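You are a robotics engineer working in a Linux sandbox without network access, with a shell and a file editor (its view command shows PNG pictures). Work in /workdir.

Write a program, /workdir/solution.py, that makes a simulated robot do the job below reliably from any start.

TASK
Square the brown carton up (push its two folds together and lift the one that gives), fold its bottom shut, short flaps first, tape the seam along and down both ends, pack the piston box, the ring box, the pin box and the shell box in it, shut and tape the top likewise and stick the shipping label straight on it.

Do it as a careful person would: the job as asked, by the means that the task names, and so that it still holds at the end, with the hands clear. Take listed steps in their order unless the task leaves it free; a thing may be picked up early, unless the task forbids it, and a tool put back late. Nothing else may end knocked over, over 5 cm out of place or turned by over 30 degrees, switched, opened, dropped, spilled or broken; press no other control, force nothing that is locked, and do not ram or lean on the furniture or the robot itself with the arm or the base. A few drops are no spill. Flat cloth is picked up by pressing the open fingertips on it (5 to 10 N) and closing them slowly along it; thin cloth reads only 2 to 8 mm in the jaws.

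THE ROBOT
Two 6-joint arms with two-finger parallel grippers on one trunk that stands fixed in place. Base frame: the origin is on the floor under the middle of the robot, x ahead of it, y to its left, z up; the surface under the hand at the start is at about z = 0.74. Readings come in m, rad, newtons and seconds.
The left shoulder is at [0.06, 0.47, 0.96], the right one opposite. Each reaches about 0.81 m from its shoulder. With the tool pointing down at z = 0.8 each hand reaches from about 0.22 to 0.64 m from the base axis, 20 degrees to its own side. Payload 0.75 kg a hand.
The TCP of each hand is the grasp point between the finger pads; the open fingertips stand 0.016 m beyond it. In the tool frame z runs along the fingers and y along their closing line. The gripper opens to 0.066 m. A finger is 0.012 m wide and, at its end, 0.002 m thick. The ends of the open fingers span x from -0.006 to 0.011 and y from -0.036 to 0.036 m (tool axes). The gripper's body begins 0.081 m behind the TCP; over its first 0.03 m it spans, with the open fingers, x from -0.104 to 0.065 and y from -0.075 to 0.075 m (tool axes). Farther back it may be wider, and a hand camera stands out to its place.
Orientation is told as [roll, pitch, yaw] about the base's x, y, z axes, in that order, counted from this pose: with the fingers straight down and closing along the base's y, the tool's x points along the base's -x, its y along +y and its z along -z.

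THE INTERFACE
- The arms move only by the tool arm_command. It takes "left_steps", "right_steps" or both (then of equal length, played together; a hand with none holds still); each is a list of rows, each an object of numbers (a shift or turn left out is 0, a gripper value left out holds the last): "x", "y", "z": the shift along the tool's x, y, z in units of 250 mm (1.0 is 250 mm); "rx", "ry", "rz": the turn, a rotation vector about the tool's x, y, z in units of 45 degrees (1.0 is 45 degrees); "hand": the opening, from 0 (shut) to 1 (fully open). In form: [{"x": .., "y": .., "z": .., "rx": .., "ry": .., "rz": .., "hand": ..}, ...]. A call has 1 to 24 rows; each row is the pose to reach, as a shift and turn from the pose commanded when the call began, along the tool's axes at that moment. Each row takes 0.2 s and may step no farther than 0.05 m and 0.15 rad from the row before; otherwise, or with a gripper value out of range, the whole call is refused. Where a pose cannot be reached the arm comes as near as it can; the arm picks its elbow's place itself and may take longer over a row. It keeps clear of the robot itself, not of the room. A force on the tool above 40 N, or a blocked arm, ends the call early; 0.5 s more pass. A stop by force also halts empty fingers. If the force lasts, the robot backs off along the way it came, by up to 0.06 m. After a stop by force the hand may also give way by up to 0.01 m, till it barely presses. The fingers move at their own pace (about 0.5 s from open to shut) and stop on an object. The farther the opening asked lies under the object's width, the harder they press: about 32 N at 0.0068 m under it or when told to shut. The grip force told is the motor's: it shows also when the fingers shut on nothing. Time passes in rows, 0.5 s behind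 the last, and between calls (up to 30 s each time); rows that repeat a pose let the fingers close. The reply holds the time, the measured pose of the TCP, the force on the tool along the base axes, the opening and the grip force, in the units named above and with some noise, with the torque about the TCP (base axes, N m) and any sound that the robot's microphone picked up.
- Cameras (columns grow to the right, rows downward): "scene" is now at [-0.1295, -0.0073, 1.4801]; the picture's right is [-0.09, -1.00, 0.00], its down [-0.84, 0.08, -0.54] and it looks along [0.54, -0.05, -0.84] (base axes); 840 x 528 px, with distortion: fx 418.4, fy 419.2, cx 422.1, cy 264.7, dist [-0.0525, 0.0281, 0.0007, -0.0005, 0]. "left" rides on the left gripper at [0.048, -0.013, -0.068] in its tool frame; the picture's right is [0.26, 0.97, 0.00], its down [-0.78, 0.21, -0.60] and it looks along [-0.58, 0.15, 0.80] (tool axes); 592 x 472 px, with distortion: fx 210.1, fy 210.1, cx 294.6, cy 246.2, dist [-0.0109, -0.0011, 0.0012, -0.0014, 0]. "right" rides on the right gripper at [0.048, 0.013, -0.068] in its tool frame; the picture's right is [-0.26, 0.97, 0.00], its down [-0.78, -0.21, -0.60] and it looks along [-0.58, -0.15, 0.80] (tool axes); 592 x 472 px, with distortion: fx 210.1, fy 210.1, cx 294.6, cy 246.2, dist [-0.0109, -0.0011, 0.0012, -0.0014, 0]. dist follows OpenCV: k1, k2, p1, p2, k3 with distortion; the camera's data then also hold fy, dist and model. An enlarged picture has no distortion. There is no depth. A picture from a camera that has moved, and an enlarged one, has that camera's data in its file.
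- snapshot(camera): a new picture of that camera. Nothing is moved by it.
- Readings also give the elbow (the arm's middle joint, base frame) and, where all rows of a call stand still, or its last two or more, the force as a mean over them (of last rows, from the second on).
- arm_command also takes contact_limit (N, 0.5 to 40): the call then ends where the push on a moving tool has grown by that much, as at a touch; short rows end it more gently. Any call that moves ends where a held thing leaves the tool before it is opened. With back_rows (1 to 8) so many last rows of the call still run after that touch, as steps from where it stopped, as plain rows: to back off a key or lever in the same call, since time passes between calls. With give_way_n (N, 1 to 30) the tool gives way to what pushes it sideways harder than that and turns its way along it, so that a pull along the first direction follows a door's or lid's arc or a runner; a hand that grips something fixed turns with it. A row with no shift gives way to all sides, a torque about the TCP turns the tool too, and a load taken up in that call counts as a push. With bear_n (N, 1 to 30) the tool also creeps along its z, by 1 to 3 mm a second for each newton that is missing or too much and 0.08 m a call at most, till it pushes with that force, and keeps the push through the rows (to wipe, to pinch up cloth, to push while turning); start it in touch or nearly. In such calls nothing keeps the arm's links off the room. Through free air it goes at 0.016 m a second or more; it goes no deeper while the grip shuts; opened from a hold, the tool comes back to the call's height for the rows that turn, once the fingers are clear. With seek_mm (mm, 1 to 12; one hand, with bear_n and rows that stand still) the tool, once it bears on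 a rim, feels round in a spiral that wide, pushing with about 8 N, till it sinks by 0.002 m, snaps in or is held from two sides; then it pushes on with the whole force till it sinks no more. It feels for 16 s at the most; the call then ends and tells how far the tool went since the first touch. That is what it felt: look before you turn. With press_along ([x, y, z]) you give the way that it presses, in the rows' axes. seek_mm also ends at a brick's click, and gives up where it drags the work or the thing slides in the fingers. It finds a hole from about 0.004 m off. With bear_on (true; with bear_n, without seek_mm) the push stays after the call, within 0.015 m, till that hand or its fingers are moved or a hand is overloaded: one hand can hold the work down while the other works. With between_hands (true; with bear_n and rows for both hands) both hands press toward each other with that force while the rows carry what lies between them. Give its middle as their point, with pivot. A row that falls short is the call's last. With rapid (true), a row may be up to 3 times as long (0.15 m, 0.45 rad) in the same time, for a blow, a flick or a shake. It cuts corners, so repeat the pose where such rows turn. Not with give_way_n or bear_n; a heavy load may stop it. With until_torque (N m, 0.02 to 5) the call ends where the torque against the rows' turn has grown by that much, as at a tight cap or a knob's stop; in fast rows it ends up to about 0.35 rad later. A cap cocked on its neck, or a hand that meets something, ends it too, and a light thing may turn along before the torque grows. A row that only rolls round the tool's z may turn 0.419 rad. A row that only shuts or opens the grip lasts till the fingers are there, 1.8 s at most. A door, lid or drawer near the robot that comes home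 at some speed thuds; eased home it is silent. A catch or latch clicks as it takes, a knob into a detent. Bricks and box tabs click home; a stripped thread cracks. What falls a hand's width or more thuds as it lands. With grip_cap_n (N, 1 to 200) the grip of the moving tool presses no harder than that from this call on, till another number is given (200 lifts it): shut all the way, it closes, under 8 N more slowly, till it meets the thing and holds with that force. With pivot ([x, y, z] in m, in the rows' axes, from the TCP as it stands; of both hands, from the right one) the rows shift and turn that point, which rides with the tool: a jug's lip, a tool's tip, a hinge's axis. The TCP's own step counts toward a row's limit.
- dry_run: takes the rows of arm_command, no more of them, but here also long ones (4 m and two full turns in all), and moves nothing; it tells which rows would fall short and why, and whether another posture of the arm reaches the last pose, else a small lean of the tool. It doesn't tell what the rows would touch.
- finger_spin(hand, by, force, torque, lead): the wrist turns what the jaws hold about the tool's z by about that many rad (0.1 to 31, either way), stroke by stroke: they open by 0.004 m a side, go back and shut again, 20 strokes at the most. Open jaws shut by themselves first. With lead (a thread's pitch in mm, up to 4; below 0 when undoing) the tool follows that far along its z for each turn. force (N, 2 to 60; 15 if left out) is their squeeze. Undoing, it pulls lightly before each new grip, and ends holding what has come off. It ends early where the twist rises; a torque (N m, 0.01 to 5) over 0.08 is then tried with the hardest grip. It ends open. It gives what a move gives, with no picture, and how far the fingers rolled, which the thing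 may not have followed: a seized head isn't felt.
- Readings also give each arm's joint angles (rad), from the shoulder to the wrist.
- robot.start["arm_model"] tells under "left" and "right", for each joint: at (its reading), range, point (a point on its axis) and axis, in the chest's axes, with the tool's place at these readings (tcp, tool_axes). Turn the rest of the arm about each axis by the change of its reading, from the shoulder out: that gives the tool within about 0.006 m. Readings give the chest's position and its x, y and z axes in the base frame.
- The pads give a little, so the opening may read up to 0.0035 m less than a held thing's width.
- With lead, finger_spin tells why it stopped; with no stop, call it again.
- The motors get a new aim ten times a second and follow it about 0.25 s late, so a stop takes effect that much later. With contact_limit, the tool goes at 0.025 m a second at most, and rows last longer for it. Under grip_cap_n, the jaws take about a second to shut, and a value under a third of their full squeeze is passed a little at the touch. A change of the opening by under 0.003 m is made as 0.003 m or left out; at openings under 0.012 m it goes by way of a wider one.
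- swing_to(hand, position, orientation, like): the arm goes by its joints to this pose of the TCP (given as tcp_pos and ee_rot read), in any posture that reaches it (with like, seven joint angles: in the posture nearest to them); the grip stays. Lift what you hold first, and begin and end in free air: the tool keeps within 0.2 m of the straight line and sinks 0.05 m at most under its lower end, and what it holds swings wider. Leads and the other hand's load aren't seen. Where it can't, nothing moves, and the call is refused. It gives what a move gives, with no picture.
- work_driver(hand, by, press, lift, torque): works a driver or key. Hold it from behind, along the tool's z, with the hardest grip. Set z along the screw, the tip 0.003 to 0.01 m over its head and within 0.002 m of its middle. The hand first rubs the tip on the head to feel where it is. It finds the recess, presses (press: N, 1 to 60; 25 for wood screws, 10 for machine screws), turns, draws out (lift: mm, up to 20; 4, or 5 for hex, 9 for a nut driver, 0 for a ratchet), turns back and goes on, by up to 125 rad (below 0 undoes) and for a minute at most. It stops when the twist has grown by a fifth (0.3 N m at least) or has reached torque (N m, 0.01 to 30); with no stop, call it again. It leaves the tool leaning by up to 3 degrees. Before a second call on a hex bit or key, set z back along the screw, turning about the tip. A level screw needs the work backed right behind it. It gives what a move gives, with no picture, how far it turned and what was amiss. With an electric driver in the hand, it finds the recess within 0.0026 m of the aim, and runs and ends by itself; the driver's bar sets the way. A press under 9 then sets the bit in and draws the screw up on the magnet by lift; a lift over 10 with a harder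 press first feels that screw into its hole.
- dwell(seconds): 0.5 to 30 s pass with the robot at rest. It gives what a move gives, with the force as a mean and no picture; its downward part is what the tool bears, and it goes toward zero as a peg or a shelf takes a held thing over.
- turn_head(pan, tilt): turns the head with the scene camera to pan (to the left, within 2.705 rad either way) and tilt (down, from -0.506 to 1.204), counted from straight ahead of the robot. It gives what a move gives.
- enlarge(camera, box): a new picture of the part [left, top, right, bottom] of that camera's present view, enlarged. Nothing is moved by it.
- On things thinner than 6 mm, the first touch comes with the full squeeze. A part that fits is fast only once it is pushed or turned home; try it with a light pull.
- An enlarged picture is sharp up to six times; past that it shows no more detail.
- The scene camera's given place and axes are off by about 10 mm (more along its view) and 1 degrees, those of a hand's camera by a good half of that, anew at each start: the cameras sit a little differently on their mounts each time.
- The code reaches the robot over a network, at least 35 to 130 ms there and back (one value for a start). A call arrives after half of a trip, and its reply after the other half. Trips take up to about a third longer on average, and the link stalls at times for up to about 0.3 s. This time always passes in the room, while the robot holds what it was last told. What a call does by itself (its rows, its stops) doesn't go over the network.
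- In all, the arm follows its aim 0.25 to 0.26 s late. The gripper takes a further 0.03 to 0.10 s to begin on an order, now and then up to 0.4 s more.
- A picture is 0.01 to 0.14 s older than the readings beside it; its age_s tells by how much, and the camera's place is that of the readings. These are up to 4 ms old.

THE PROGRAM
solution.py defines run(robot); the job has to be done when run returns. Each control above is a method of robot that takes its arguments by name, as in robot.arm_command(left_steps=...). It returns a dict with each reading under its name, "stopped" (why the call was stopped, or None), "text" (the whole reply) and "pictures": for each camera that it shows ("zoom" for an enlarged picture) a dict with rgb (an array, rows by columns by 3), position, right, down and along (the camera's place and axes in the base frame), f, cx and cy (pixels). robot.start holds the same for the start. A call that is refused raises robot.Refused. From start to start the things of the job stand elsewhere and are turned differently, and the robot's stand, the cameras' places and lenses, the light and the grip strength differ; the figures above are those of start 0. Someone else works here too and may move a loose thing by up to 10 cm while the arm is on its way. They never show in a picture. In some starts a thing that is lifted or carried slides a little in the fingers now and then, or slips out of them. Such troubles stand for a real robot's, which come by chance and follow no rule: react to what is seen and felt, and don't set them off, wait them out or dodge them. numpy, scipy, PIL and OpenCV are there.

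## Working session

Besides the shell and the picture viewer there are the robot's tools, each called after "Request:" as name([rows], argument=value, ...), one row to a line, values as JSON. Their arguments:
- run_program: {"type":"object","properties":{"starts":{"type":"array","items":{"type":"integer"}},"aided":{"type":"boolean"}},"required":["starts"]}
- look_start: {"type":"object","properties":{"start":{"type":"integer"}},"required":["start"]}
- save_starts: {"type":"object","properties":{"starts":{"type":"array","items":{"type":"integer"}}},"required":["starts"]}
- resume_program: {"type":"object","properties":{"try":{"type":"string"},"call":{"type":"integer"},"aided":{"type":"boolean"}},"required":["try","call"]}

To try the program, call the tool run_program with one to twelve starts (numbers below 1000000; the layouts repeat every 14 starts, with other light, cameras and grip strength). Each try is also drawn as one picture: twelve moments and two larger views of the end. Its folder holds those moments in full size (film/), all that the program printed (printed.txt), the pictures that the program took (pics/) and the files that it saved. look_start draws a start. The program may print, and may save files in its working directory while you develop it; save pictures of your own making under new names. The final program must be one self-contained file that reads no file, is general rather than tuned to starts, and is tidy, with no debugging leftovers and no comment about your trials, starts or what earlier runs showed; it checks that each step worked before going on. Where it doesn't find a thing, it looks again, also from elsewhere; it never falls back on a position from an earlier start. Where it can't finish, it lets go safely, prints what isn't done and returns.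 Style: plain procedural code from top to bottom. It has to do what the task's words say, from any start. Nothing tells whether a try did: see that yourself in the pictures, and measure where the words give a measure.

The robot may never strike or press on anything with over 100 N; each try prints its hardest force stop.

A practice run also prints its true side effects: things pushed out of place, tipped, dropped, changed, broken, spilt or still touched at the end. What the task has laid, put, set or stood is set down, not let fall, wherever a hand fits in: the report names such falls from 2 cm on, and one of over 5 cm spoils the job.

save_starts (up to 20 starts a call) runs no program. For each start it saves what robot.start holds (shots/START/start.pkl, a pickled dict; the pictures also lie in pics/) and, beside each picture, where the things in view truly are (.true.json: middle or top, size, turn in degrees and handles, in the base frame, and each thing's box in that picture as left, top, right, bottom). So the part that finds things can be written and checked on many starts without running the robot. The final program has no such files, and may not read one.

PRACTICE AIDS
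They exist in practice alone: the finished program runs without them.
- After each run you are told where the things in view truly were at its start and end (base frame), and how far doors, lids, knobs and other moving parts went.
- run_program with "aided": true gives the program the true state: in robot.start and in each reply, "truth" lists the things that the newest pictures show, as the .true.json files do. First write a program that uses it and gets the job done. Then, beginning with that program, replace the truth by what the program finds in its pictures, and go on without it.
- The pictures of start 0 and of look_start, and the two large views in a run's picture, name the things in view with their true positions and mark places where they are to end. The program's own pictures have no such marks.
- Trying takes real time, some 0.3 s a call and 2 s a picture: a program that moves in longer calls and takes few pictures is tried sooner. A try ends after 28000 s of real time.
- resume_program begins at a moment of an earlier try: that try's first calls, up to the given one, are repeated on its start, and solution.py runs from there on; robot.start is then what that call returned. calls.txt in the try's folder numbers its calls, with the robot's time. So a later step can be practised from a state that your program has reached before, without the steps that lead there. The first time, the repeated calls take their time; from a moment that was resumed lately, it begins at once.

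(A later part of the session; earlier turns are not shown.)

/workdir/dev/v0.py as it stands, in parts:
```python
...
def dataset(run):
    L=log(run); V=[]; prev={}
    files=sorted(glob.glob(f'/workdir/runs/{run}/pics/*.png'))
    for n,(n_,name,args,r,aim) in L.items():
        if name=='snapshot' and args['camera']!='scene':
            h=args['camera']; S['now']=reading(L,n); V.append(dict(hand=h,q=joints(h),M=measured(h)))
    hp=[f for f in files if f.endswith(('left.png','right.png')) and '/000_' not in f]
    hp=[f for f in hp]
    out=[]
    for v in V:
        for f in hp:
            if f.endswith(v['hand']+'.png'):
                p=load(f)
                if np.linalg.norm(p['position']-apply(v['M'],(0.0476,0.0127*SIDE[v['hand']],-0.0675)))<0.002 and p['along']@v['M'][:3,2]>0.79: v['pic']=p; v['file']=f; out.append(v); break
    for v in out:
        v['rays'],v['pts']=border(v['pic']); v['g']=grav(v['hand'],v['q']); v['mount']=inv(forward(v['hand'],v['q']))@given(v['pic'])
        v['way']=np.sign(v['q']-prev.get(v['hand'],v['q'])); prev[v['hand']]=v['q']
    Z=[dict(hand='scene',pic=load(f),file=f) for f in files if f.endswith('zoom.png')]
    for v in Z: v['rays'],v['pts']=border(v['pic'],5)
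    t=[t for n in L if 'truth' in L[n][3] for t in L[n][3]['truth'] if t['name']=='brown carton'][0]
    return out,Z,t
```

Request:
run_program(starts=[2000,2001,2002,2003,2004,2005,2006,2007,2008,2009,2010,2011])

```text
start 2000: the program ran to its end; ended at 1201 s after 670 calls; force stops 0; side effects: none; picture: runs/078_start2000/film.png
truly, at the start (base frame, m): brown carton middle [0.461, 0.123, 0.742], turned -72.0 degrees; piston box middle [0.646, 0.112, 0.766], turned -57.0 degrees; brown carton inside top [0.419, 0.109, 0.818], turned -72.0 degrees; ring box middle [0.496, 0.387, 0.75], turned -52.0 degrees; pin box middle [0.382, 0.285, 0.752], turned -120.0 degrees; shell box middle [0.294, 0.326, 0.754], turned -17.0 degrees; shipping label middle [0.672, -0.2, 0.815], turned -76.0 degrees; brown carton back bottom flap middle [0.422, -0.047, 0.751], turned to 0.0 degrees (shut 90.0, open 0.0); brown carton left bottom flap middle [0.371, 0.126, 0.748], turned to 0.0 degrees (shut 90.0, open 0.0); brown carton front bottom flap middle [0.376, 0.096, 0.742], turned to 0.0 degrees (shut 90.0, open 0.0); brown carton left wall middle [0.452, 0.152, 0.748], turned to 2.0 degrees (shut 90.0, open 0.0); brown carton back wall middle [0.507, -0.02, 0.751], turned to 178.0 degrees (shut 90.0, open 0.0); brown carton left top flap middle [0.533, 0.178, 0.748], turned to 0.0 degrees (shut 90.0, open 0.0); brown carton front top flap middle [0.546, 0.15, 0.742], turned to 0.0 degrees (shut 90.0, open 0.0); brown carton back top flap middle [0.592, 0.008, 0.751], turned to 0.0 degrees (shut 90.0, open 0.0)
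truly, at the end (base frame, m): brown carton middle [0.45, 0.02, 0.792], turned -91.0 degrees; brown carton inside top [0.373, 0.022, 0.748], turned -91.0 degrees; shipping label middle [0.339, 0.02, 0.845], turned -2.0 degrees
truly, parts that move: brown carton back bottom flap turns from 90 (shut) to 0 (open) degrees: 0 at the start, 0 to 90.5 on the way, 90 at the end; brown carton left bottom flap turns from 90 (shut) to 0 (open) degrees: 0 at the start, 0 to 164.7 on the way, 89.7 at the end; brown carton front bottom flap turns from 90 (shut) to 0 (open) degrees: 0 at the start, 0 to 90.6 on the way, 90.1 at the end; brown carton left wall turns from 90 (shut) to 0 (open) degrees: 2 at the start, 2 to 135 on the way, 87.4 at the end; brown carton back wall turns from 90 (shut) to 0 (open) degrees: 178 at the start, 45 to 178 on the way, 92.6 at the end; brown carton left top flap turns from 90 (shut) to 0 (open) degrees: 0 at the start, 0 to 163.4 on the way, 94.3 at the end; brown carton front top flap turns from 90 (shut) to 0 (open) degrees: 0 at the start, -110.9 to 90.4 on the way, 90.3 at the end; brown carton back top flap turns from 90 (shut) to 0 (open) degrees: 0 at the start, -126.8 to 90.5 on the way, 90.3 at the end
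spread long flaps: a long flap did not stay open
The carton is packed, taped and labelled.

start 2001: the program ran to its end; ended at 1079 s after 614 calls; force stops 0; side effects: none; picture: runs/078_start2001/film.png
truly, at the start (base frame, m): brown carton middle [0.415, 0.085, 0.742], turned -90.0 degrees; piston box middle [0.524, 0.394, 0.766], turned -169.0 degrees; brown carton inside top [0.37, 0.085, 0.818], turned -90.0 degrees; ring box middle [0.353, 0.263, 0.75], turned -166.0 degrees; pin box middle [0.599, 0.16, 0.752], turned 53.0 degrees; shell box middle [0.348, 0.37, 0.754], turned -74.0 degrees; shipping label middle [0.615, -0.26, 0.815], turned -90.0 degrees; brown carton back bottom flap middle [0.326, -0.065, 0.751], turned to 0.0 degrees (shut 90.0, open 0.0); brown carton back wall middle [0.415, -0.065, 0.751], turned to 178.0 degrees (shut 90.0, open 0.0); brown carton back top flap middle [0.504, -0.065, 0.751], turned to 0.0 degrees (shut 90.0, open 0.0); brown carton front bottom flap middle [0.326, 0.085, 0.742], turned to 0.0 degrees (shut 90.0, open 0.0); brown carton left bottom flap middle [0.33, 0.115, 0.748], turned to 0.0 degrees (shut 90.0, open 0.0); brown carton left wall middle [0.415, 0.115, 0.748], turned to 2.0 degrees (shut 90.0, open 0.0); brown carton front top flap middle [0.504, 0.085, 0.742], turned to 0.0 degrees (shut 90.0, open 0.0); brown carton left top flap middle [0.5, 0.115, 0.748], turned to 0.0 degrees (shut 90.0, open 0.0); red tape gun middle [0.429, -0.386, 0.769], turned 10.0 degrees
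truly, at the end (base frame, m): brown carton middle [0.452, 0.018, 0.792], turned -92.0 degrees; brown carton inside top [0.375, 0.021, 0.748], turned -92.0 degrees; shipping label middle [0.411, 0.017, 0.845], turned -2.0 degrees
truly, parts that move: brown carton back bottom flap turns from 90 (shut) to 0 (open) degrees: 0 at the start, 0 to 90.5 on the way, 90 at the end; brown carton back wall turns from 90 (shut) to 0 (open) degrees: 178 at the start, 45 to 178 on the way, 92.4 at the end; brown carton back top flap turns from 90 (shut) to 0 (open) degrees: 0 at the start, -127.3 to 90.5 on the way, 90 at the end; brown carton front bottom flap turns from 90 (shut) to 0 (open) degrees: 0 at the start, 0 to 90.6 on the way, 90.1 at the end; brown carton left bottom flap turns from 90 (shut) to 0 (open) degrees: 0 at the start, 0 to 164.2 on the way, 89.7 at the end; brown carton left wall turns from 90 (shut) to 0 (open) degrees: 2 at the start, 2 to 135 on the way, 87.6 at the end; brown carton front top flap turns from 90 (shut) to 0 (open) degrees: 0 at the start, -115.5 to 90.5 on the way, 90.4 at the end; brown carton left top flap turns from 90 (shut) to 0 (open) degrees: 0 at the start, 0 to 162.9 on the way, 94 at the end
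The carton is packed, taped and labelled.

start 2002: the program ran to its end; ended at 1096 s after 625 calls; force stops 0; side effects: none; picture: runs/078_start2002/film.png
truly, at the start (base frame, m): brown carton middle [0.442, -0.022, 0.742], turned -109.0 degrees; piston box middle [0.46, 0.203, 0.766], turned -112.0 degrees; brown carton inside top [0.4, -0.007, 0.818], turned -109.0 degrees; ring box middle [0.56, 0.198, 0.75], turned 121.0 degrees; pin box middle [0.315, 0.214, 0.752], turned 135.0 degrees; shell box middle [0.469, 0.296, 0.754], turned 52.0 degrees; shipping label middle [0.722, -0.371, 0.815], turned -67.0 degrees; brown carton left bottom flap middle [0.371, 0.035, 0.748], turned to 0.0 degrees (shut 90.0, open 0.0); brown carton back bottom flap middle [0.309, -0.134, 0.751], turned to 0.0 degrees (shut 90.0, open 0.0); brown carton front bottom flap middle [0.358, 0.008, 0.742], turned to 0.0 degrees (shut 90.0, open 0.0); brown carton left wall middle [0.452, 0.007, 0.748], turned to 2.0 degrees (shut 90.0, open 0.0); brown carton back wall middle [0.393, -0.163, 0.751], turned to 178.0 degrees (shut 90.0, open 0.0); brown carton left top flap middle [0.532, -0.021, 0.748], turned to 0.0 degrees (shut 90.0, open 0.0); brown carton back top flap middle [0.477, -0.192, 0.751], turned to 0.0 degrees (shut 90.0, open 0.0); brown carton front top flap middle [0.526, -0.051, 0.742], turned to 0.0 degrees (shut 90.0, open 0.0)
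truly, at the end (base frame, m): brown carton middle [0.458, 0.016, 0.792], turned -93.0 degrees; brown carton inside top [0.381, 0.02, 0.748], turned -93.0 degrees; shipping label middle [0.348, 0.017, 0.846], turned -3.0 degrees
truly, parts that move: brown carton left bottom flap turns from 90 (shut) to 0 (open) degrees: 0 at the start, 0 to 164 on the way, 89.8 at the end; brown carton back bottom flap turns from 90 (shut) to 0 (open) degrees: 0 at the start, 0 to 90.5 on the way, 90.1 at the end; brown carton front bottom flap turns from 90 (shut) to 0 (open) degrees: 0 at the start, 0 to 90.6 on the way, 90.1 at the end; brown carton left wall turns from 90 (shut) to 0 (open) degrees: 2 at the start, 2 to 135 on the way, 87.4 at the end; brown carton back wall turns from 90 (shut) to 0 (open) degrees: 178 at the start, 45 to 178 on the way, 92.6 at the end; brown carton left top flap turns from 90 (shut) to 0 (open) degrees: 0 at the start, 0 to 165.2 on the way, 96.2 at the end; brown carton back top flap turns from 90 (shut) to 0 (open) degrees: 0 at the start, -128.4 to 90.4 on the way, 90.3 at the end; brown carton front top flap turns from 90 (shut) to 0 (open) degrees: 0 at the start, -110.5 to 90.5 on the way, 90.4 at the end
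The carton is packed, taped and labelled.

start 2003: the program ran to its end; ended at 1131 s after 665 calls; force stops 0; side effects: none; picture: runs/078_start2003/film.png
truly, at the start (base frame, m): brown carton middle [0.426, -0.011, 0.742], turned -74.0 degrees; piston box middle [0.615, -0.059, 0.766], turned -16.0 degrees; brown carton inside top [0.383, -0.023, 0.818], turned -74.0 degrees; ring box middle [0.446, 0.21, 0.75], turned -98.0 degrees; pin box middle [0.313, 0.311, 0.752], turned -36.0 degrees; shell box middle [0.534, 0.199, 0.754], turned 159.0 degrees; shipping label middle [0.625, -0.335, 0.815], turned -85.0 degrees; brown carton back bottom flap middle [0.381, -0.179, 0.751], turned to 0.0 degrees (shut 90.0, open 0.0); brown carton front bottom flap middle [0.341, -0.035, 0.742], turned to 0.0 degrees (shut 90.0, open 0.0); brown carton left bottom flap middle [0.336, -0.005, 0.748], turned to 0.0 degrees (shut 90.0, open 0.0); brown carton back wall middle [0.467, -0.155, 0.751], turned to 178.0 degrees (shut 90.0, open 0.0); brown carton left wall middle [0.418, 0.018, 0.748], turned to 2.0 degrees (shut 90.0, open 0.0); brown carton back top flap middle [0.552, -0.131, 0.751], turned to 0.0 degrees (shut 90.0, open 0.0); brown carton front top flap middle [0.512, 0.013, 0.742], turned to 0.0 degrees (shut 90.0, open 0.0); brown carton left top flap middle [0.5, 0.041, 0.748], turned to 0.0 degrees (shut 90.0, open 0.0); red tape gun middle [0.429, -0.436, 0.769], turned 10.0 degrees
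truly, at the end (base frame, m): brown carton middle [0.457, 0.018, 0.792], turned -93.0 degrees; brown carton inside top [0.38, 0.021, 0.748], turned -93.0 degrees; shipping label middle [0.346, 0.02, 0.845], turned -2.0 degrees
truly, parts that move: brown carton back bottom flap turns from 90 (shut) to 0 (open) degrees: 0 at the start, 0 to 90.4 on the way, 90 at the end; brown carton front bottom flap turns from 90 (shut) to 0 (open) degrees: 0 at the start, 0 to 90.5 on the way, 90.1 at the end; brown carton left bottom flap turns from 90 (shut) to 0 (open) degrees: 0 at the start, 0 to 162.4 on the way, 89.7 at the end; brown carton back wall turns from 90 (shut) to 0 (open) degrees: 178 at the start, 45 to 178 on the way, 92.6 at the end; brown carton left wall turns from 90 (shut) to 0 (open) degrees: 2 at the start, 2 to 135 on the way, 87.4 at the end; brown carton back top flap turns from 90 (shut) to 0 (open) degrees: 0 at the start, -125.4 to 90.4 on the way, 90.2 at the end; brown carton front top flap turns from 90 (shut) to 0 (open) degrees: 0 at the start, -110.7 to 90.4 on the way, 90.3 at the end; brown carton left top flap turns from 90 (shut) to 0 (open) degrees: 0 at the start, 0 to 164.7 on the way, 94.6 at the end
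The carton is packed, taped and labelled.

start 2004: the program ran to its end; ended at 1144 s after 644 calls; force stops 0; side effects: none; picture: runs/078_start2004/film.png
truly, at the start (base frame, m): brown carton middle [0.452, -0.059, 0.742], turned -87.0 degrees; piston box middle [0.586, 0.145, 0.766], turned -40.0 degrees; brown carton inside top [0.407, -0.062, 0.818], turned -87.0 degrees; ring box middle [0.474, 0.329, 0.75], turned 111.0 degrees; pin box middle [0.656, 0.251, 0.752], turned -97.0 degrees; shell box middle [0.321, 0.18, 0.754], turned 159.0 degrees; shipping label middle [0.696, -0.315, 0.815], turned -117.0 degrees; brown carton left bottom flap middle [0.365, -0.034, 0.748], turned to 0.0 degrees (shut 90.0, open 0.0); brown carton front bottom flap middle [0.363, -0.064, 0.742], turned to 0.0 degrees (shut 90.0, open 0.0); brown carton back bottom flap middle [0.372, -0.214, 0.751], turned to 0.0 degrees (shut 90.0, open 0.0); brown carton left wall middle [0.45, -0.029, 0.748], turned to 2.0 degrees (shut 90.0, open 0.0); brown carton left top flap middle [0.535, -0.024, 0.748], turned to 0.0 degrees (shut 90.0, open 0.0); brown carton back wall middle [0.46, -0.209, 0.751], turned to 178.0 degrees (shut 90.0, open 0.0); brown carton front top flap middle [0.54, -0.054, 0.742], turned to 0.0 degrees (shut 90.0, open 0.0); brown carton back top flap middle [0.549, -0.203, 0.751], turned to 0.0 degrees (shut 90.0, open 0.0)
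truly, at the end (base frame, m): brown carton middle [0.455, 0.011, 0.792], turned -94.0 degrees; brown carton inside top [0.379, 0.016, 0.748], turned -94.0 degrees; shipping label middle [0.41, 0.008, 0.845], turned -3.0 degrees
truly, parts that move: brown carton left bottom flap turns from 90 (shut) to 0 (open) degrees: 0 at the start, 0 to 166.8 on the way, 89.8 at the end; brown carton front bottom flap turns from 90 (shut) to 0 (open) degrees: 0 at the start, 0 to 90.6 on the way, 90.1 at the end; brown carton back bottom flap turns from 90 (shut) to 0 (open) degrees: 0 at the start, 0 to 90.5 on the way, 90 at the end; brown carton left wall turns from 90 (shut) to 0 (open) degrees: 2 at the start, 2 to 135 on the way, 87.5 at the end; brown carton left top flap turns from 90 (shut) to 0 (open) degrees: 0 at the start, 0 to 165.2 on the way, 95.2 at the end; brown carton back wall turns from 90 (shut) to 0 (open) degrees: 178 at the start, 45 to 178 on the way, 92.5 at the end; brown carton front top flap turns from 90 (shut) to 0 (open) degrees: 0 at the start, -103.8 to 90.5 on the way, 90.4 at the end; brown carton back top flap turns from 90 (shut) to 0 (open) degrees: 0 at the start, -128.3 to 90.5 on the way, 90.1 at the end
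The carton is packed, taped and labelled.

start 2005: the program ran to its end; ended at 1186 s after 668 calls; force stops 0; side effects: none; picture: runs/078_start2005/film.png
truly, at the start (base frame, m): brown carton middle [0.331, -0.148, 0.742], turned -105.0 degrees; piston box middle [0.435, 0.152, 0.766], turned 135.0 degrees; brown carton inside top [0.288, -0.136, 0.818], turned -105.0 degrees; ring box middle [0.569, -0.17, 0.75], turned 78.0 degrees; pin box middle [0.333, 0.093, 0.752], turned 121.0 degrees; shell box middle [0.428, 0.054, 0.754], turned 77.0 degrees; shipping label middle [0.586, -0.512, 0.815], turned -116.0 degrees; brown carton back top flap middle [0.379, -0.316, 0.751], turned to 0.0 degrees (shut 90.0, open 0.0); brown carton back wall middle [0.293, -0.293, 0.751], turned to 178.0 degrees (shut 90.0, open 0.0); brown carton front top flap middle [0.417, -0.171, 0.742], turned to 0.0 degrees (shut 90.0, open 0.0); brown carton left top flap middle [0.421, -0.141, 0.748], turned to 0.0 degrees (shut 90.0, open 0.0); brown carton left wall middle [0.339, -0.119, 0.748], turned to 2.0 degrees (shut 90.0, open 0.0); brown carton back bottom flap middle [0.207, -0.27, 0.751], turned to 0.0 degrees (shut 90.0, open 0.0); brown carton left bottom flap middle [0.257, -0.097, 0.748], turned to 0.0 degrees (shut 90.0, open 0.0); brown carton front bottom flap middle [0.246, -0.125, 0.742], turned to 0.0 degrees (shut 90.0, open 0.0); label feeder middle [0.609, -0.523, 0.777], turned -116.0 degrees
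truly, at the end (base frame, m): brown carton middle [0.451, 0.011, 0.792], turned -93.0 degrees; brown carton inside top [0.375, 0.015, 0.748], turned -93.0 degrees; shipping label middle [0.409, 0.009, 0.845], turned -3.0 degrees
truly, parts that move: brown carton back top flap turns from 90 (shut) to 0 (open) degrees: 0 at the start, -124.1 to 90.5 on the way, 90 at the end; brown carton back wall turns from 90 (shut) to 0 (open) degrees: 178 at the start, 45 to 178 on the way, 92.6 at the end; brown carton front top flap turns from 90 (shut) to 0 (open) degrees: 0 at the start, -110 to 90.4 on the way, 90.4 at the end; brown carton left top flap turns from 90 (shut) to 0 (open) degrees: 0 at the start, 0 to 162.9 on the way, 94.2 at the end; brown carton left wall turns from 90 (shut) to 0 (open) degrees: 2 at the start, 2 to 135 on the way, 87.4 at the end; brown carton back bottom flap turns from 90 (shut) to 0 (open) degrees: 0 at the start, 0 to 90.4 on the way, 90 at the end; brown carton left bottom flap turns from 90 (shut) to 0 (open) degrees: 0 at the start, 0 to 165.2 on the way, 89.7 at the end; brown carton front bottom flap turns from 90 (shut) to 0 (open) degrees: 0 at the start, 0 to 90.6 on the way, 90.1 at the end
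The carton is packed, taped and labelled.

start 2006: the program ran to its end; ended at 1041 s after 618 calls; force stops 0; side effects: none; picture: runs/078_start2006/film.png
truly, at the start (base frame, m): brown carton middle [0.428, -0.1, 0.742], turned -78.0 degrees; piston box middle [0.585, 0.245, 0.766], turned -147.0 degrees; brown carton inside top [0.384, -0.11, 0.818], turned -78.0 degrees; ring box middle [0.627, 0.119, 0.75], turned -127.0 degrees; pin box middle [0.369, 0.069, 0.752], turned -178.0 degrees; shell box middle [0.465, 0.111, 0.754], turned 144.0 degrees; shipping label middle [0.711, -0.368, 0.815], turned -115.0 degrees; brown carton back bottom flap middle [0.373, -0.266, 0.751], turned to 0.0 degrees (shut 90.0, open 0.0); brown carton front bottom flap middle [0.341, -0.119, 0.742], turned to 0.0 degrees (shut 90.0, open 0.0); brown carton left bottom flap middle [0.339, -0.089, 0.748], turned to 0.0 degrees (shut 90.0, open 0.0); brown carton back wall middle [0.46, -0.247, 0.751], turned to 178.0 degrees (shut 90.0, open 0.0); brown carton left wall middle [0.422, -0.071, 0.748], turned to 2.0 degrees (shut 90.0, open 0.0); brown carton back top flap middle [0.547, -0.228, 0.751], turned to 0.0 degrees (shut 90.0, open 0.0); brown carton front top flap middle [0.515, -0.082, 0.742], turned to 0.0 degrees (shut 90.0, open 0.0); brown carton left top flap middle [0.505, -0.053, 0.748], turned to 0.0 degrees (shut 90.0, open 0.0); red tape gun middle [0.429, -0.536, 0.769], turned 10.0 degrees
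truly, at the end (base frame, m): brown carton middle [0.453, 0.015, 0.792], turned -92.0 degrees; brown carton inside top [0.376, 0.018, 0.748], turned -92.0 degrees; shipping label middle [0.407, 0.011, 0.845], turned -2.0 degrees
truly, parts that move: brown carton back bottom flap turns from 90 (shut) to 0 (open) degrees: 0 at the start, 0 to 90.5 on the way, 90 at the end; brown carton front bottom flap turns from 90 (shut) to 0 (open) degrees: 0 at the start, 0 to 90.5 on the way, 90.1 at the end; brown carton left bottom flap turns from 90 (shut) to 0 (open) degrees: 0 at the start, 0 to 162.4 on the way, 89.7 at the end; brown carton back wall turns from 90 (shut) to 0 (open) degrees: 178 at the start, 45 to 178 on the way, 92.5 at the end; brown carton left wall turns from 90 (shut) to 0 (open) degrees: 2 at the start, 2 to 135 on the way, 87.5 at the end; brown carton back top flap turns from 90 (shut) to 0 (open) degrees: 0 at the start, -125.4 to 90.4 on the way, 90 at the end; brown carton front top flap turns from 90 (shut) to 0 (open) degrees: 0 at the start, -110.6 to 90.5 on the way, 90.4 at the end; brown carton left top flap turns from 90 (shut) to 0 (open) degrees: 0 at the start, 0 to 164.4 on the way, 95.4 at the end
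The carton is packed, taped and labelled.

start 2007: the program ran to its end; ended at 1124 s after 669 calls; force stops 0; side effects: none; picture: runs/078_start2007/film.png
truly, at the start (base frame, m): brown carton middle [0.355, -0.126, 0.742], turned -3.0 degrees; piston box middle [0.435, 0.07, 0.766], turned 34.0 degrees; brown carton inside top [0.353, -0.17, 0.818], turned -3.0 degrees; ring box middle [0.483, 0.176, 0.75], turned -130.0 degrees; pin box middle [0.305, 0.125, 0.752], turned 166.0 degrees; shell box middle [0.463, 0.295, 0.754], turned -140.0 degrees; shipping label middle [0.649, -0.425, 0.815], turned -104.0 degrees; brown carton left bottom flap middle [0.321, -0.209, 0.748], turned to 0.0 degrees (shut 90.0, open 0.0); brown carton front bottom flap middle [0.351, -0.215, 0.742], turned to 0.0 degrees (shut 90.0, open 0.0); brown carton left wall middle [0.325, -0.125, 0.748], turned to 2.0 degrees (shut 90.0, open 0.0); brown carton left top flap middle [0.329, -0.04, 0.748], turned to 0.0 degrees (shut 90.0, open 0.0); brown carton back bottom flap middle [0.501, -0.222, 0.751], turned to 0.0 degrees (shut 90.0, open 0.0); brown carton front top flap middle [0.359, -0.037, 0.742], turned to 0.0 degrees (shut 90.0, open 0.0); brown carton back wall middle [0.505, -0.133, 0.751], turned to 178.0 degrees (shut 90.0, open 0.0); brown carton back top flap middle [0.509, -0.044, 0.751], turned to 0.0 degrees (shut 90.0, open 0.0); red tape gun middle [0.429, -0.536, 0.769], turned 10.0 degrees
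truly, at the end (base frame, m): brown carton middle [0.443, 0.016, 0.792], turned -93.0 degrees; brown carton inside top [0.366, 0.02, 0.748], turned -93.0 degrees; shipping label middle [0.397, 0.01, 0.845], turned -2.0 degrees
truly, parts that move: brown carton left bottom flap turns from 90 (shut) to 0 (open) degrees: 0 at the start, 0 to 164.7 on the way, 89.7 at the end; brown carton front bottom flap turns from 90 (shut) to 0 (open) degrees: 0 at the start, 0 to 90.6 on the way, 90.1 at the end; brown carton left wall turns from 90 (shut) to 0 (open) degrees: 2 at the start, 2 to 135 on the way, 87.4 at the end; brown carton left top flap turns from 90 (shut) to 0 (open) degrees: 0 at the start, 0 to 163.8 on the way, 93.7 at the end; brown carton back bottom flap turns from 90 (shut) to 0 (open) degrees: 0 at the start, 0 to 90.4 on the way, 90 at the end; brown carton front top flap turns from 90 (shut) to 0 (open) degrees: 0 at the start, -106.9 to 90.4 on the way, 90.4 at the end; brown carton back wall turns from 90 (shut) to 0 (open) degrees: 178 at the start, 45 to 178 on the way, 92.6 at the end; brown carton back top flap turns from 90 (shut) to 0 (open) degrees: 0 at the start, -125.4 to 90.5 on the way, 90.1 at the end
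pack box: the ring box is no longer where it was
The carton is packed, taped and labelled.

start 2008: the program ran to its end; ended at 1040 s after 613 calls; force stops 0; side effects: none; picture: runs/078_start2008/film.png
truly, at the start (base frame, m): brown carton middle [0.415, 0.035, 0.742], turned -90.0 degrees; piston box middle [0.56, 0.275, 0.766], turned -33.0 degrees; brown carton inside top [0.37, 0.035, 0.818], turned -90.0 degrees; ring box middle [0.335, 0.339, 0.75], turned -177.0 degrees; pin box middle [0.611, 0.187, 0.752], turned -18.0 degrees; shell box middle [0.448, 0.37, 0.754], turned -121.0 degrees; shipping label middle [0.615, -0.31, 0.815], turned -90.0 degrees; brown carton back bottom flap middle [0.326, -0.115, 0.751], turned to 0.0 degrees (shut 90.0, open 0.0); brown carton back wall middle [0.415, -0.115, 0.751], turned to 178.0 degrees (shut 90.0, open 0.0); brown carton front bottom flap middle [0.326, 0.035, 0.742], turned to 0.0 degrees (shut 90.0, open 0.0); brown carton left bottom flap middle [0.33, 0.065, 0.748], turned to 0.0 degrees (shut 90.0, open 0.0); brown carton back top flap middle [0.504, -0.115, 0.751], turned to 0.0 degrees (shut 90.0, open 0.0); brown carton left wall middle [0.415, 0.065, 0.748], turned to 2.0 degrees (shut 90.0, open 0.0); brown carton front top flap middle [0.504, 0.035, 0.742], turned to 0.0 degrees (shut 90.0, open 0.0); brown carton left top flap middle [0.5, 0.065, 0.748], turned to 0.0 degrees (shut 90.0, open 0.0); red tape gun middle [0.429, -0.436, 0.769], turned 10.0 degrees
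truly, at the end (base frame, m): brown carton middle [0.453, 0.019, 0.792], turned -93.0 degrees; brown carton inside top [0.376, 0.022, 0.748], turned -93.0 degrees; shipping label middle [0.343, 0.02, 0.845], turned -2.0 degrees
truly, parts that move: brown carton back bottom flap turns from 90 (shut) to 0 (open) degrees: 0 at the start, 0 to 90.5 on the way, 90 at the end; brown carton back wall turns from 90 (shut) to 0 (open) degrees: 178 at the start, 45 to 178 on the way, 92.6 at the end; brown carton front bottom flap turns from 90 (shut) to 0 (open) degrees: 0 at the start, 0 to 90.5 on the way, 90.1 at the end; brown carton left bottom flap turns from 90 (shut) to 0 (open) degrees: 0 at the start, 0 to 164.2 on the way, 89.7 at the end; brown carton back top flap turns from 90 (shut) to 0 (open) degrees: 0 at the start, -125.6 to 90.4 on the way, 90.2 at the end; brown carton left wall turns from 90 (shut) to 0 (open) degrees: 2 at the start, 2 to 135 on the way, 87.4 at the end; brown carton front top flap turns from 90 (shut) to 0 (open) degrees: 0 at the start, -114.3 to 90.5 on the way, 90.3 at the end; brown carton left top flap turns from 90 (shut) to 0 (open) degrees: 0 at the start, 0 to 165.7 on the way, 95.2 at the end
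The carton is packed, taped and labelled.

start 2009: the program ran to its end; ended at 1028 s after 606 calls; force stops 0; side effects: none; picture: runs/078_start2009/film.png
truly, at the start (base frame, m): piston box middle [0.391, 0.206, 0.766], turned 149.0 degrees; brown carton inside top [0.372, 0.008, 0.818], turned -96.0 degrees; ring box middle [0.613, 0.277, 0.75], turned -69.0 degrees; pin box middle [0.354, 0.316, 0.752], turned 163.0 degrees; shell box middle [0.503, 0.163, 0.754], turned -22.0 degrees; shipping label middle [0.714, -0.285, 0.815], turned -88.0 degrees; brown carton back bottom flap middle [0.311, -0.136, 0.751], turned to 0.0 degrees (shut 90.0, open 0.0); brown carton back wall middle [0.399, -0.146, 0.751], turned to 178.0 degrees (shut 90.0, open 0.0); brown carton front bottom flap middle [0.328, 0.013, 0.742], turned to 0.0 degrees (shut 90.0, open 0.0); brown carton back top flap middle [0.488, -0.156, 0.751], turned to 0.0 degrees (shut 90.0, open 0.0); brown carton left bottom flap middle [0.335, 0.043, 0.748], turned to 0.0 degrees (shut 90.0, open 0.0); brown carton left wall middle [0.42, 0.033, 0.748], turned to 2.0 degrees (shut 90.0, open 0.0); brown carton front top flap middle [0.505, -0.007, 0.742], turned to 0.0 degrees (shut 90.0, open 0.0); brown carton left top flap middle [0.504, 0.023, 0.748], turned to 0.0 degrees (shut 90.0, open 0.0); red tape gun middle [0.429, -0.436, 0.769], turned 10.0 degrees
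truly, at the end (base frame, m): brown carton middle [0.451, 0.019, 0.792], turned -93.0 degrees; brown carton inside top [0.374, 0.023, 0.748], turned -93.0 degrees; shipping label middle [0.342, 0.021, 0.845], turned -3.0 degrees
truly, parts that move: brown carton back bottom flap turns from 90 (shut) to 0 (open) degrees: 0 at the start, 0 to 90.5 on the way, 90 at the end; brown carton back wall turns from 90 (shut) to 0 (open) degrees: 178 at the start, 45 to 178 on the way, 92.6 at the end; brown carton front bottom flap turns from 90 (shut) to 0 (open) degrees: 0 at the start, 0 to 90.5 on the way, 90.1 at the end; brown carton back top flap turns from 90 (shut) to 0 (open) degrees: 0 at the start, -126.2 to 90.5 on the way, 90.3 at the end; brown carton left bottom flap turns from 90 (shut) to 0 (open) degrees: 0 at the start, 0 to 165 on the way, 89.7 at the end; brown carton left wall turns from 90 (shut) to 0 (open) degrees: 2 at the start, 2 to 135 on the way, 87.4 at the end; brown carton front top flap turns from 90 (shut) to 0 (open) degrees: 0 at the start, -114.1 to 90.5 on the way, 90.4 at the end; brown carton left top flap turns from 90 (shut) to 0 (open) degrees: 0 at the start, 0 to 166 on the way, 96.6 at the end
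The carton is packed, taped and labelled.

start 2010: the program ran to its end; ended at 1147 s after 667 calls; force stops 0; side effects: none; picture: runs/078_start2010/film.png
truly, at the start (base frame, m): brown carton middle [0.416, -0.106, 0.742], turned -83.0 degrees; piston box middle [0.634, -0.082, 0.766], turned 2.0 degrees; brown carton inside top [0.372, -0.111, 0.818], turned -83.0 degrees; ring box middle [0.333, 0.078, 0.75], turned -26.0 degrees; pin box middle [0.419, 0.105, 0.752], turned -49.0 degrees; shell box middle [0.456, 0.272, 0.754], turned 23.0 degrees; shipping label middle [0.612, -0.371, 0.815], turned -108.0 degrees; brown carton left bottom flap middle [0.328, -0.086, 0.748], turned to 0.0 degrees (shut 90.0, open 0.0); brown carton left wall middle [0.412, -0.076, 0.748], turned to 2.0 degrees (shut 90.0, open 0.0); brown carton back bottom flap middle [0.347, -0.266, 0.751], turned to 0.0 degrees (shut 90.0, open 0.0); brown carton front bottom flap middle [0.328, -0.117, 0.742], turned to 0.0 degrees (shut 90.0, open 0.0); brown carton left top flap middle [0.496, -0.065, 0.748], turned to 0.0 degrees (shut 90.0, open 0.0); brown carton back wall middle [0.435, -0.254, 0.751], turned to 178.0 degrees (shut 90.0, open 0.0); brown carton front top flap middle [0.504, -0.095, 0.742], turned to 0.0 degrees (shut 90.0, open 0.0); brown carton back top flap middle [0.523, -0.243, 0.751], turned to 0.0 degrees (shut 90.0, open 0.0)
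truly, at the end (base frame, m): brown carton middle [0.455, 0.021, 0.792], turned -91.0 degrees; brown carton inside top [0.378, 0.022, 0.748], turned -91.0 degrees; shipping label middle [0.409, 0.017, 0.845], turned -1.0 degrees
truly, parts that move: brown carton left bottom flap turns from 90 (shut) to 0 (open) degrees: 0 at the start, 0 to 164.7 on the way, 89.7 at the end; brown carton left wall turns from 90 (shut) to 0 (open) degrees: 2 at the start, 2 to 135 on the way, 88.6 at the end; brown carton back bottom flap turns from 90 (shut) to 0 (open) degrees: 0 at the start, 0 to 90.6 on the way, 90 at the end; brown carton front bottom flap turns from 90 (shut) to 0 (open) degrees: 0 at the start, 0 to 90.8 on the way, 90.1 at the end; brown carton left top flap turns from 90 (shut) to 0 (open) degrees: 0 at the start, 0 to 163.5 on the way, 94.4 at the end; brown carton back wall turns from 90 (shut) to 0 (open) degrees: 178 at the start, 45 to 178 on the way, 91.4 at the end; brown carton front top flap turns from 90 (shut) to 0 (open) degrees: 0 at the start, -108.7 to 90.5 on the way, 90.5 at the end; brown carton back top flap turns from 90 (shut) to 0 (open) degrees: 0 at the start, -126.4 to 90.7 on the way, 90.2 at the end
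The carton is packed, taped and labelled.

start 2011: the program ran to its end; ended at 1102 s after 643 calls; force stops 0; side effects: none; picture: runs/078_start2011/film.png
truly, at the start (base frame, m): brown carton middle [0.449, 0.121, 0.742], turned -97.0 degrees; piston box middle [0.631, 0.143, 0.766], turned -26.0 degrees; brown carton inside top [0.405, 0.127, 0.818], turned -97.0 degrees; ring box middle [0.291, 0.351, 0.75], turned -172.0 degrees; pin box middle [0.399, 0.382, 0.752], turned -68.0 degrees; shell box middle [0.415, 0.283, 0.754], turned 156.0 degrees; shipping label middle [0.717, -0.242, 0.815], turned -63.0 degrees; brown carton back bottom flap middle [0.342, -0.017, 0.751], turned to 0.0 degrees (shut 90.0, open 0.0); brown carton back wall middle [0.43, -0.028, 0.751], turned to 178.0 degrees (shut 90.0, open 0.0); brown carton front bottom flap middle [0.361, 0.132, 0.742], turned to 0.0 degrees (shut 90.0, open 0.0); brown carton left bottom flap middle [0.369, 0.162, 0.748], turned to 0.0 degrees (shut 90.0, open 0.0); brown carton back top flap middle [0.518, -0.039, 0.751], turned to 0.0 degrees (shut 90.0, open 0.0); brown carton left wall middle [0.453, 0.151, 0.748], turned to 2.0 degrees (shut 90.0, open 0.0); brown carton front top flap middle [0.537, 0.11, 0.742], turned to 0.0 degrees (shut 90.0, open 0.0); brown carton left top flap middle [0.537, 0.14, 0.748], turned to 0.0 degrees (shut 90.0, open 0.0); red tape gun middle [0.429, -0.386, 0.769], turned 10.0 degrees
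truly, at the end (base frame, m): brown carton middle [0.453, 0.019, 0.792], turned -91.0 degrees; brown carton inside top [0.376, 0.021, 0.748], turned -91.0 degrees; shipping label middle [0.34, 0.017, 0.845], turned -2.0 degrees
truly, parts that move: brown carton back bottom flap turns from 90 (shut) to 0 (open) degrees: 0 at the start, 0 to 90.5 on the way, 90 at the end; brown carton back wall turns from 90 (shut) to 0 (open) degrees: 178 at the start, 45 to 178 on the way, 92.3 at the end; brown carton front bottom flap turns from 90 (shut) to 0 (open) degrees: 0 at the start, 0 to 90.6 on the way, 90.1 at the end; brown carton left bottom flap turns from 90 (shut) to 0 (open) degrees: 0 at the start, 0 to 162.6 on the way, 89.7 at the end; brown carton back top flap turns from 90 (shut) to 0 (open) degrees: 0 at the start, -126.4 to 90.4 on the way, 90.2 at the end; brown carton left wall turns from 90 (shut) to 0 (open) degrees: 2 at the start, 2 to 135 on the way, 87.7 at the end; brown carton front top flap turns from 90 (shut) to 0 (open) degrees: 0 at the start, -113.3 to 90.5 on the way, 90.4 at the end; brown carton left top flap turns from 90 (shut) to 0 (open) degrees: 0 at the start, 0 to 165.4 on the way, 95.3 at the end
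shift box: the piston box is no longer where it was
The carton is packed, taped and labelled.
```

View /workdir/runs/078_start2000/film.png

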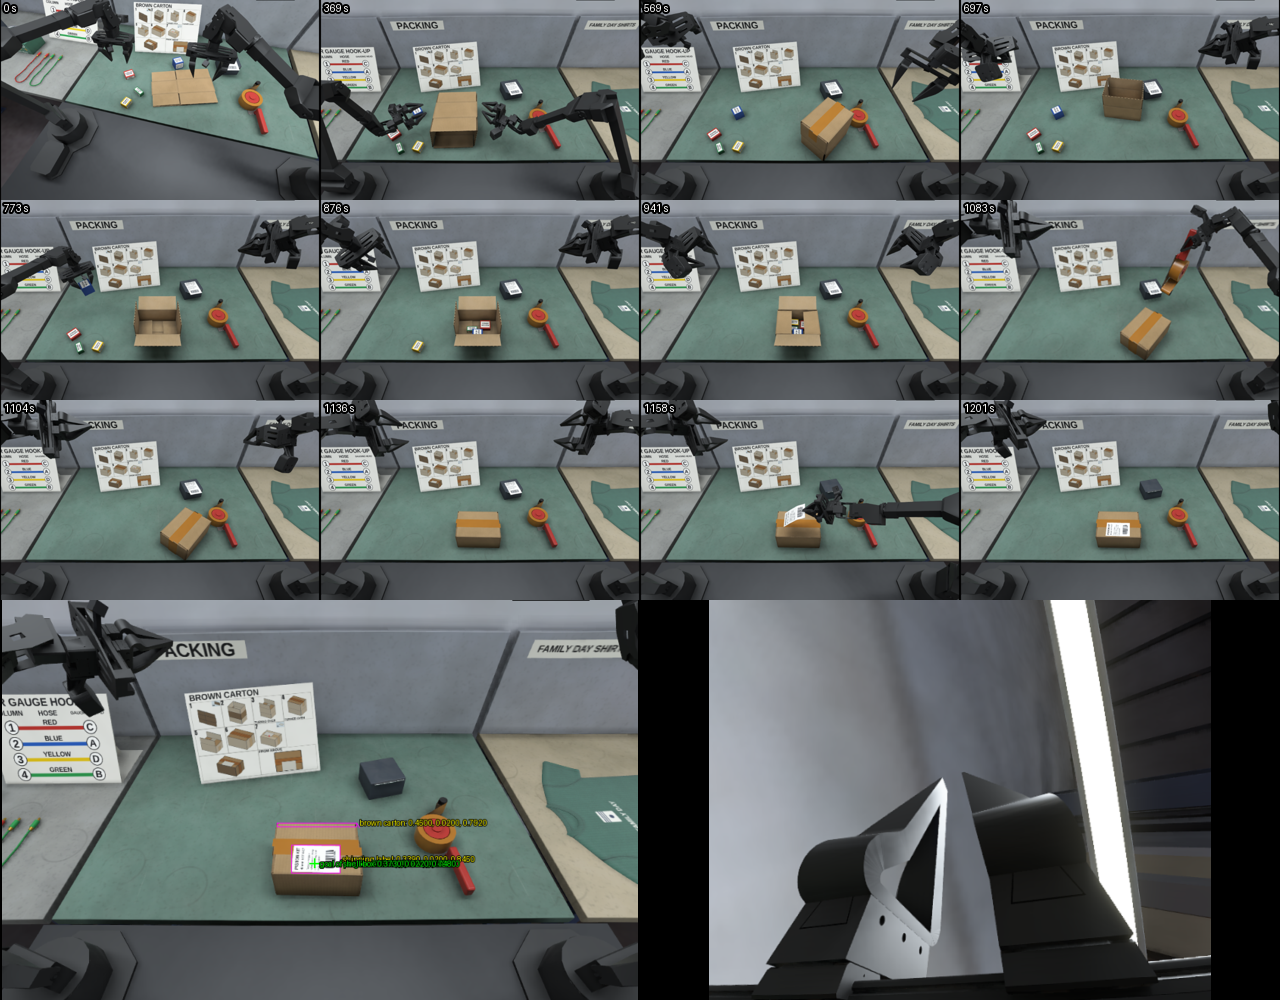

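```bash
cd /workdir; ls runs/078_start2000 runs/078_start2000/film; ls runs/078_start2000/pics/*.png | sed 's/.*\///; s/.png//' | tr '\n' ' '
```

```text
runs/078_start2000:
calls.txt
film
film.png
pics
printed.txt
solution.py

runs/078_start2000/film:
00_0s.png
01_369s.png
02_569s.png
03_697s.png
04_773s.png
05_876s.png
06_941s.png
07_1083s.png
08_1104s.png
09_1136s.png
10_1158s.png
11_1201s.png
000_left 000_right 000_scene 006_scene 007_scene 008_zoom 011_left 016_left 020_left 026_left 031_left 035_left 040_left 044_left 050_right 055_right 059_right 063_right 068_right 072_right 077_right 084_right 086_scene 087_zoom 088_scene 089_zoom 090_scene 091_scene 092_zoom 093_scene 094_zoom 095_scene 096_zoom 097_scene 098_zoom 099_scene 100_zoom 101_scene 102_zoom 103_scene 104_zoom 105_scene 106_zoom 111_left 113_left 115_left 134_scene 135_zoom 136_scene 137_zoom 141_left 143_left 145_left 165_scene 166_zoom 167_scene 168_zoom 172_left 174_left 176_left 196_scene 197_zoom 198_scene 199_zoom 202_scene 203_zoom 208_scene 209_zoom 210_scene 211_zoom 214_scene 215_zoom 224_scene 225_zoom 226_scene 227_zoom 228_scene 229_zoom 231_scene 232_zoom 240_scene 241_zoom 242_scene 243_zoom 244_scene 245_zoom 248_scene 249_zoom 256_scene 257_zoom 258_scene 259_zoom 260_scene 261_zoom 263_scene 264_zoom 271_scene 272_zoom 274_scene 275_zoom 283_scene 284_zoom 286_right 293_scene 294_zoom 296_scene 297_zoom 317_scene 318_zoom 325_scene 326_zoom 327_scene 328_zoom 331_left 332_right 335_scene 336_zoom 337_scene 338_zoom 339_scene 340_zoom 341_scene 342_zoom 344_scene 345_zoom 352_scene 353_zoom 356_scene 357_zoom 366_scene 367_zoom 368_scene 369_zoom 370_scene 371_zoom 372_scene 373_zoom 376_scene 377_zoom 384_scene 385_zoom 388_scene 389_zoom 395_scene 396_zoom 398_scene 399_zoom 402_scene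 403_zoom 407_left 408_zoom 410_scene 411_zoom 412_scene 413_zoom 416_scene 417_zoom 424_scene 425_zoom 428_scene 429_zoom 435_scene 436_zoom 437_scene 438_zoom 439_scene 440_zoom 445_left 447_left 449_left 456_scene 457_zoom 466_left 469_scene 470_zoom 471_scene 472_zoom 476_left 478_left 480_left 485_scene 486_zoom 496_left 499_scene 500_zoom 501_scene 502_zoom 505_left 507_left 509_left 514_scene 515_zoom 523_left 526_scene 527_zoom 528_scene 529_zoom 532_left 534_left 536_left 542_scene 543_zoom 551_left 554_scene 555_zoom 559_scene 560_zoom 569_scene 570_zoom 571_scene 572_zoom 573_scene 574_zoom 576_scene 577_zoom 584_scene 585_zoom 588_scene 589_zoom 597_scene 598_zoom 601_right 608_scene 609_zoom 611_scene 612_zoom 632_scene 633_zoom 640_scene 641_zoom 642_scene 643_zoom 646_left 647_right 650_scene 651_zoom 652_scene 653_zoom 655_scene 656_zoom 663_scene 664_zoom 665_scene 666_zoom 668_right 669_zoom 676_scene 677_zoom 679_scene 680_zoom 682_scene 683_zoom 699_scene 700_zoom 701_scene 702_zoom 
```

```bash
cd /workdir && cat > dev/sheet.py <<'E'
"""check sheet of whole tries: bottom seam, its ends, contents, top's ends, final picture"""
import sys,glob,os,cv2,numpy as np
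rows=[]
for run in sys.argv[2:]:
    fs=sorted(glob.glob(f'/workdir/runs/{run}/pics/*.png'),key=lambda f:int(os.path.basename(f).split('_')[0]))
    ks=[(int(os.path.basename(f).split('_')[0]),os.path.basename(f).split('_')[1][:-4],f) for f in fs][3:]
    pairs=[i for i in range(len(ks)-1) if ks[i][1]=='left' and ks[i+1][1]=='right' and ks[i+1][0]==ks[i][0]+1]
    last=pairs[-1]; inside=max(i for i in range(last) if ks[i][1]=='left' and i not in pairs); first=max(i for i in pairs if i<inside)
    def tile(i,crop=1.0):
        im=cv2.imread(ks[i][2]); h,w=im.shape[:2]; a,b=int(h*(1-crop)/2),int(w*(1-crop)/2)
        return cv2.resize(im[a:h-a,b:w-b],(200,160),interpolation=cv2.INTER_AREA)
    row=np.hstack([tile(first-1),tile(first,.6),tile(first+1,.6),tile(inside,.8),tile(last-1),tile(last,.6),tile(last+1,.6),tile(len(ks)-1)])
    cv2.putText(row,run.split('start')[1],(3,16),0,0.55,(255,255,255),2); rows.append(row)
cv2.imwrite('/workdir/'+sys.argv[1],np.vstack(rows))
E
cd runs; python3 ../dev/sheet.py m1.png 078_start200[0-5]; python3 ../dev/sheet.py m2.png 078_start200[6-9] 078_start201[01]; cd 078_start2000/pics; python3 - <<'E'
import cv2,numpy as np
ims=[cv2.imread(f'{n}_scene.png')[130:480,150:700] for n in ('352','356','366','376')]
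cv2.imwrite('/workdir/m3.png',np.vstack([np.hstack(ims[:2]),np.hstack(ims[2:])]))
E
```

```text
(no output)
```

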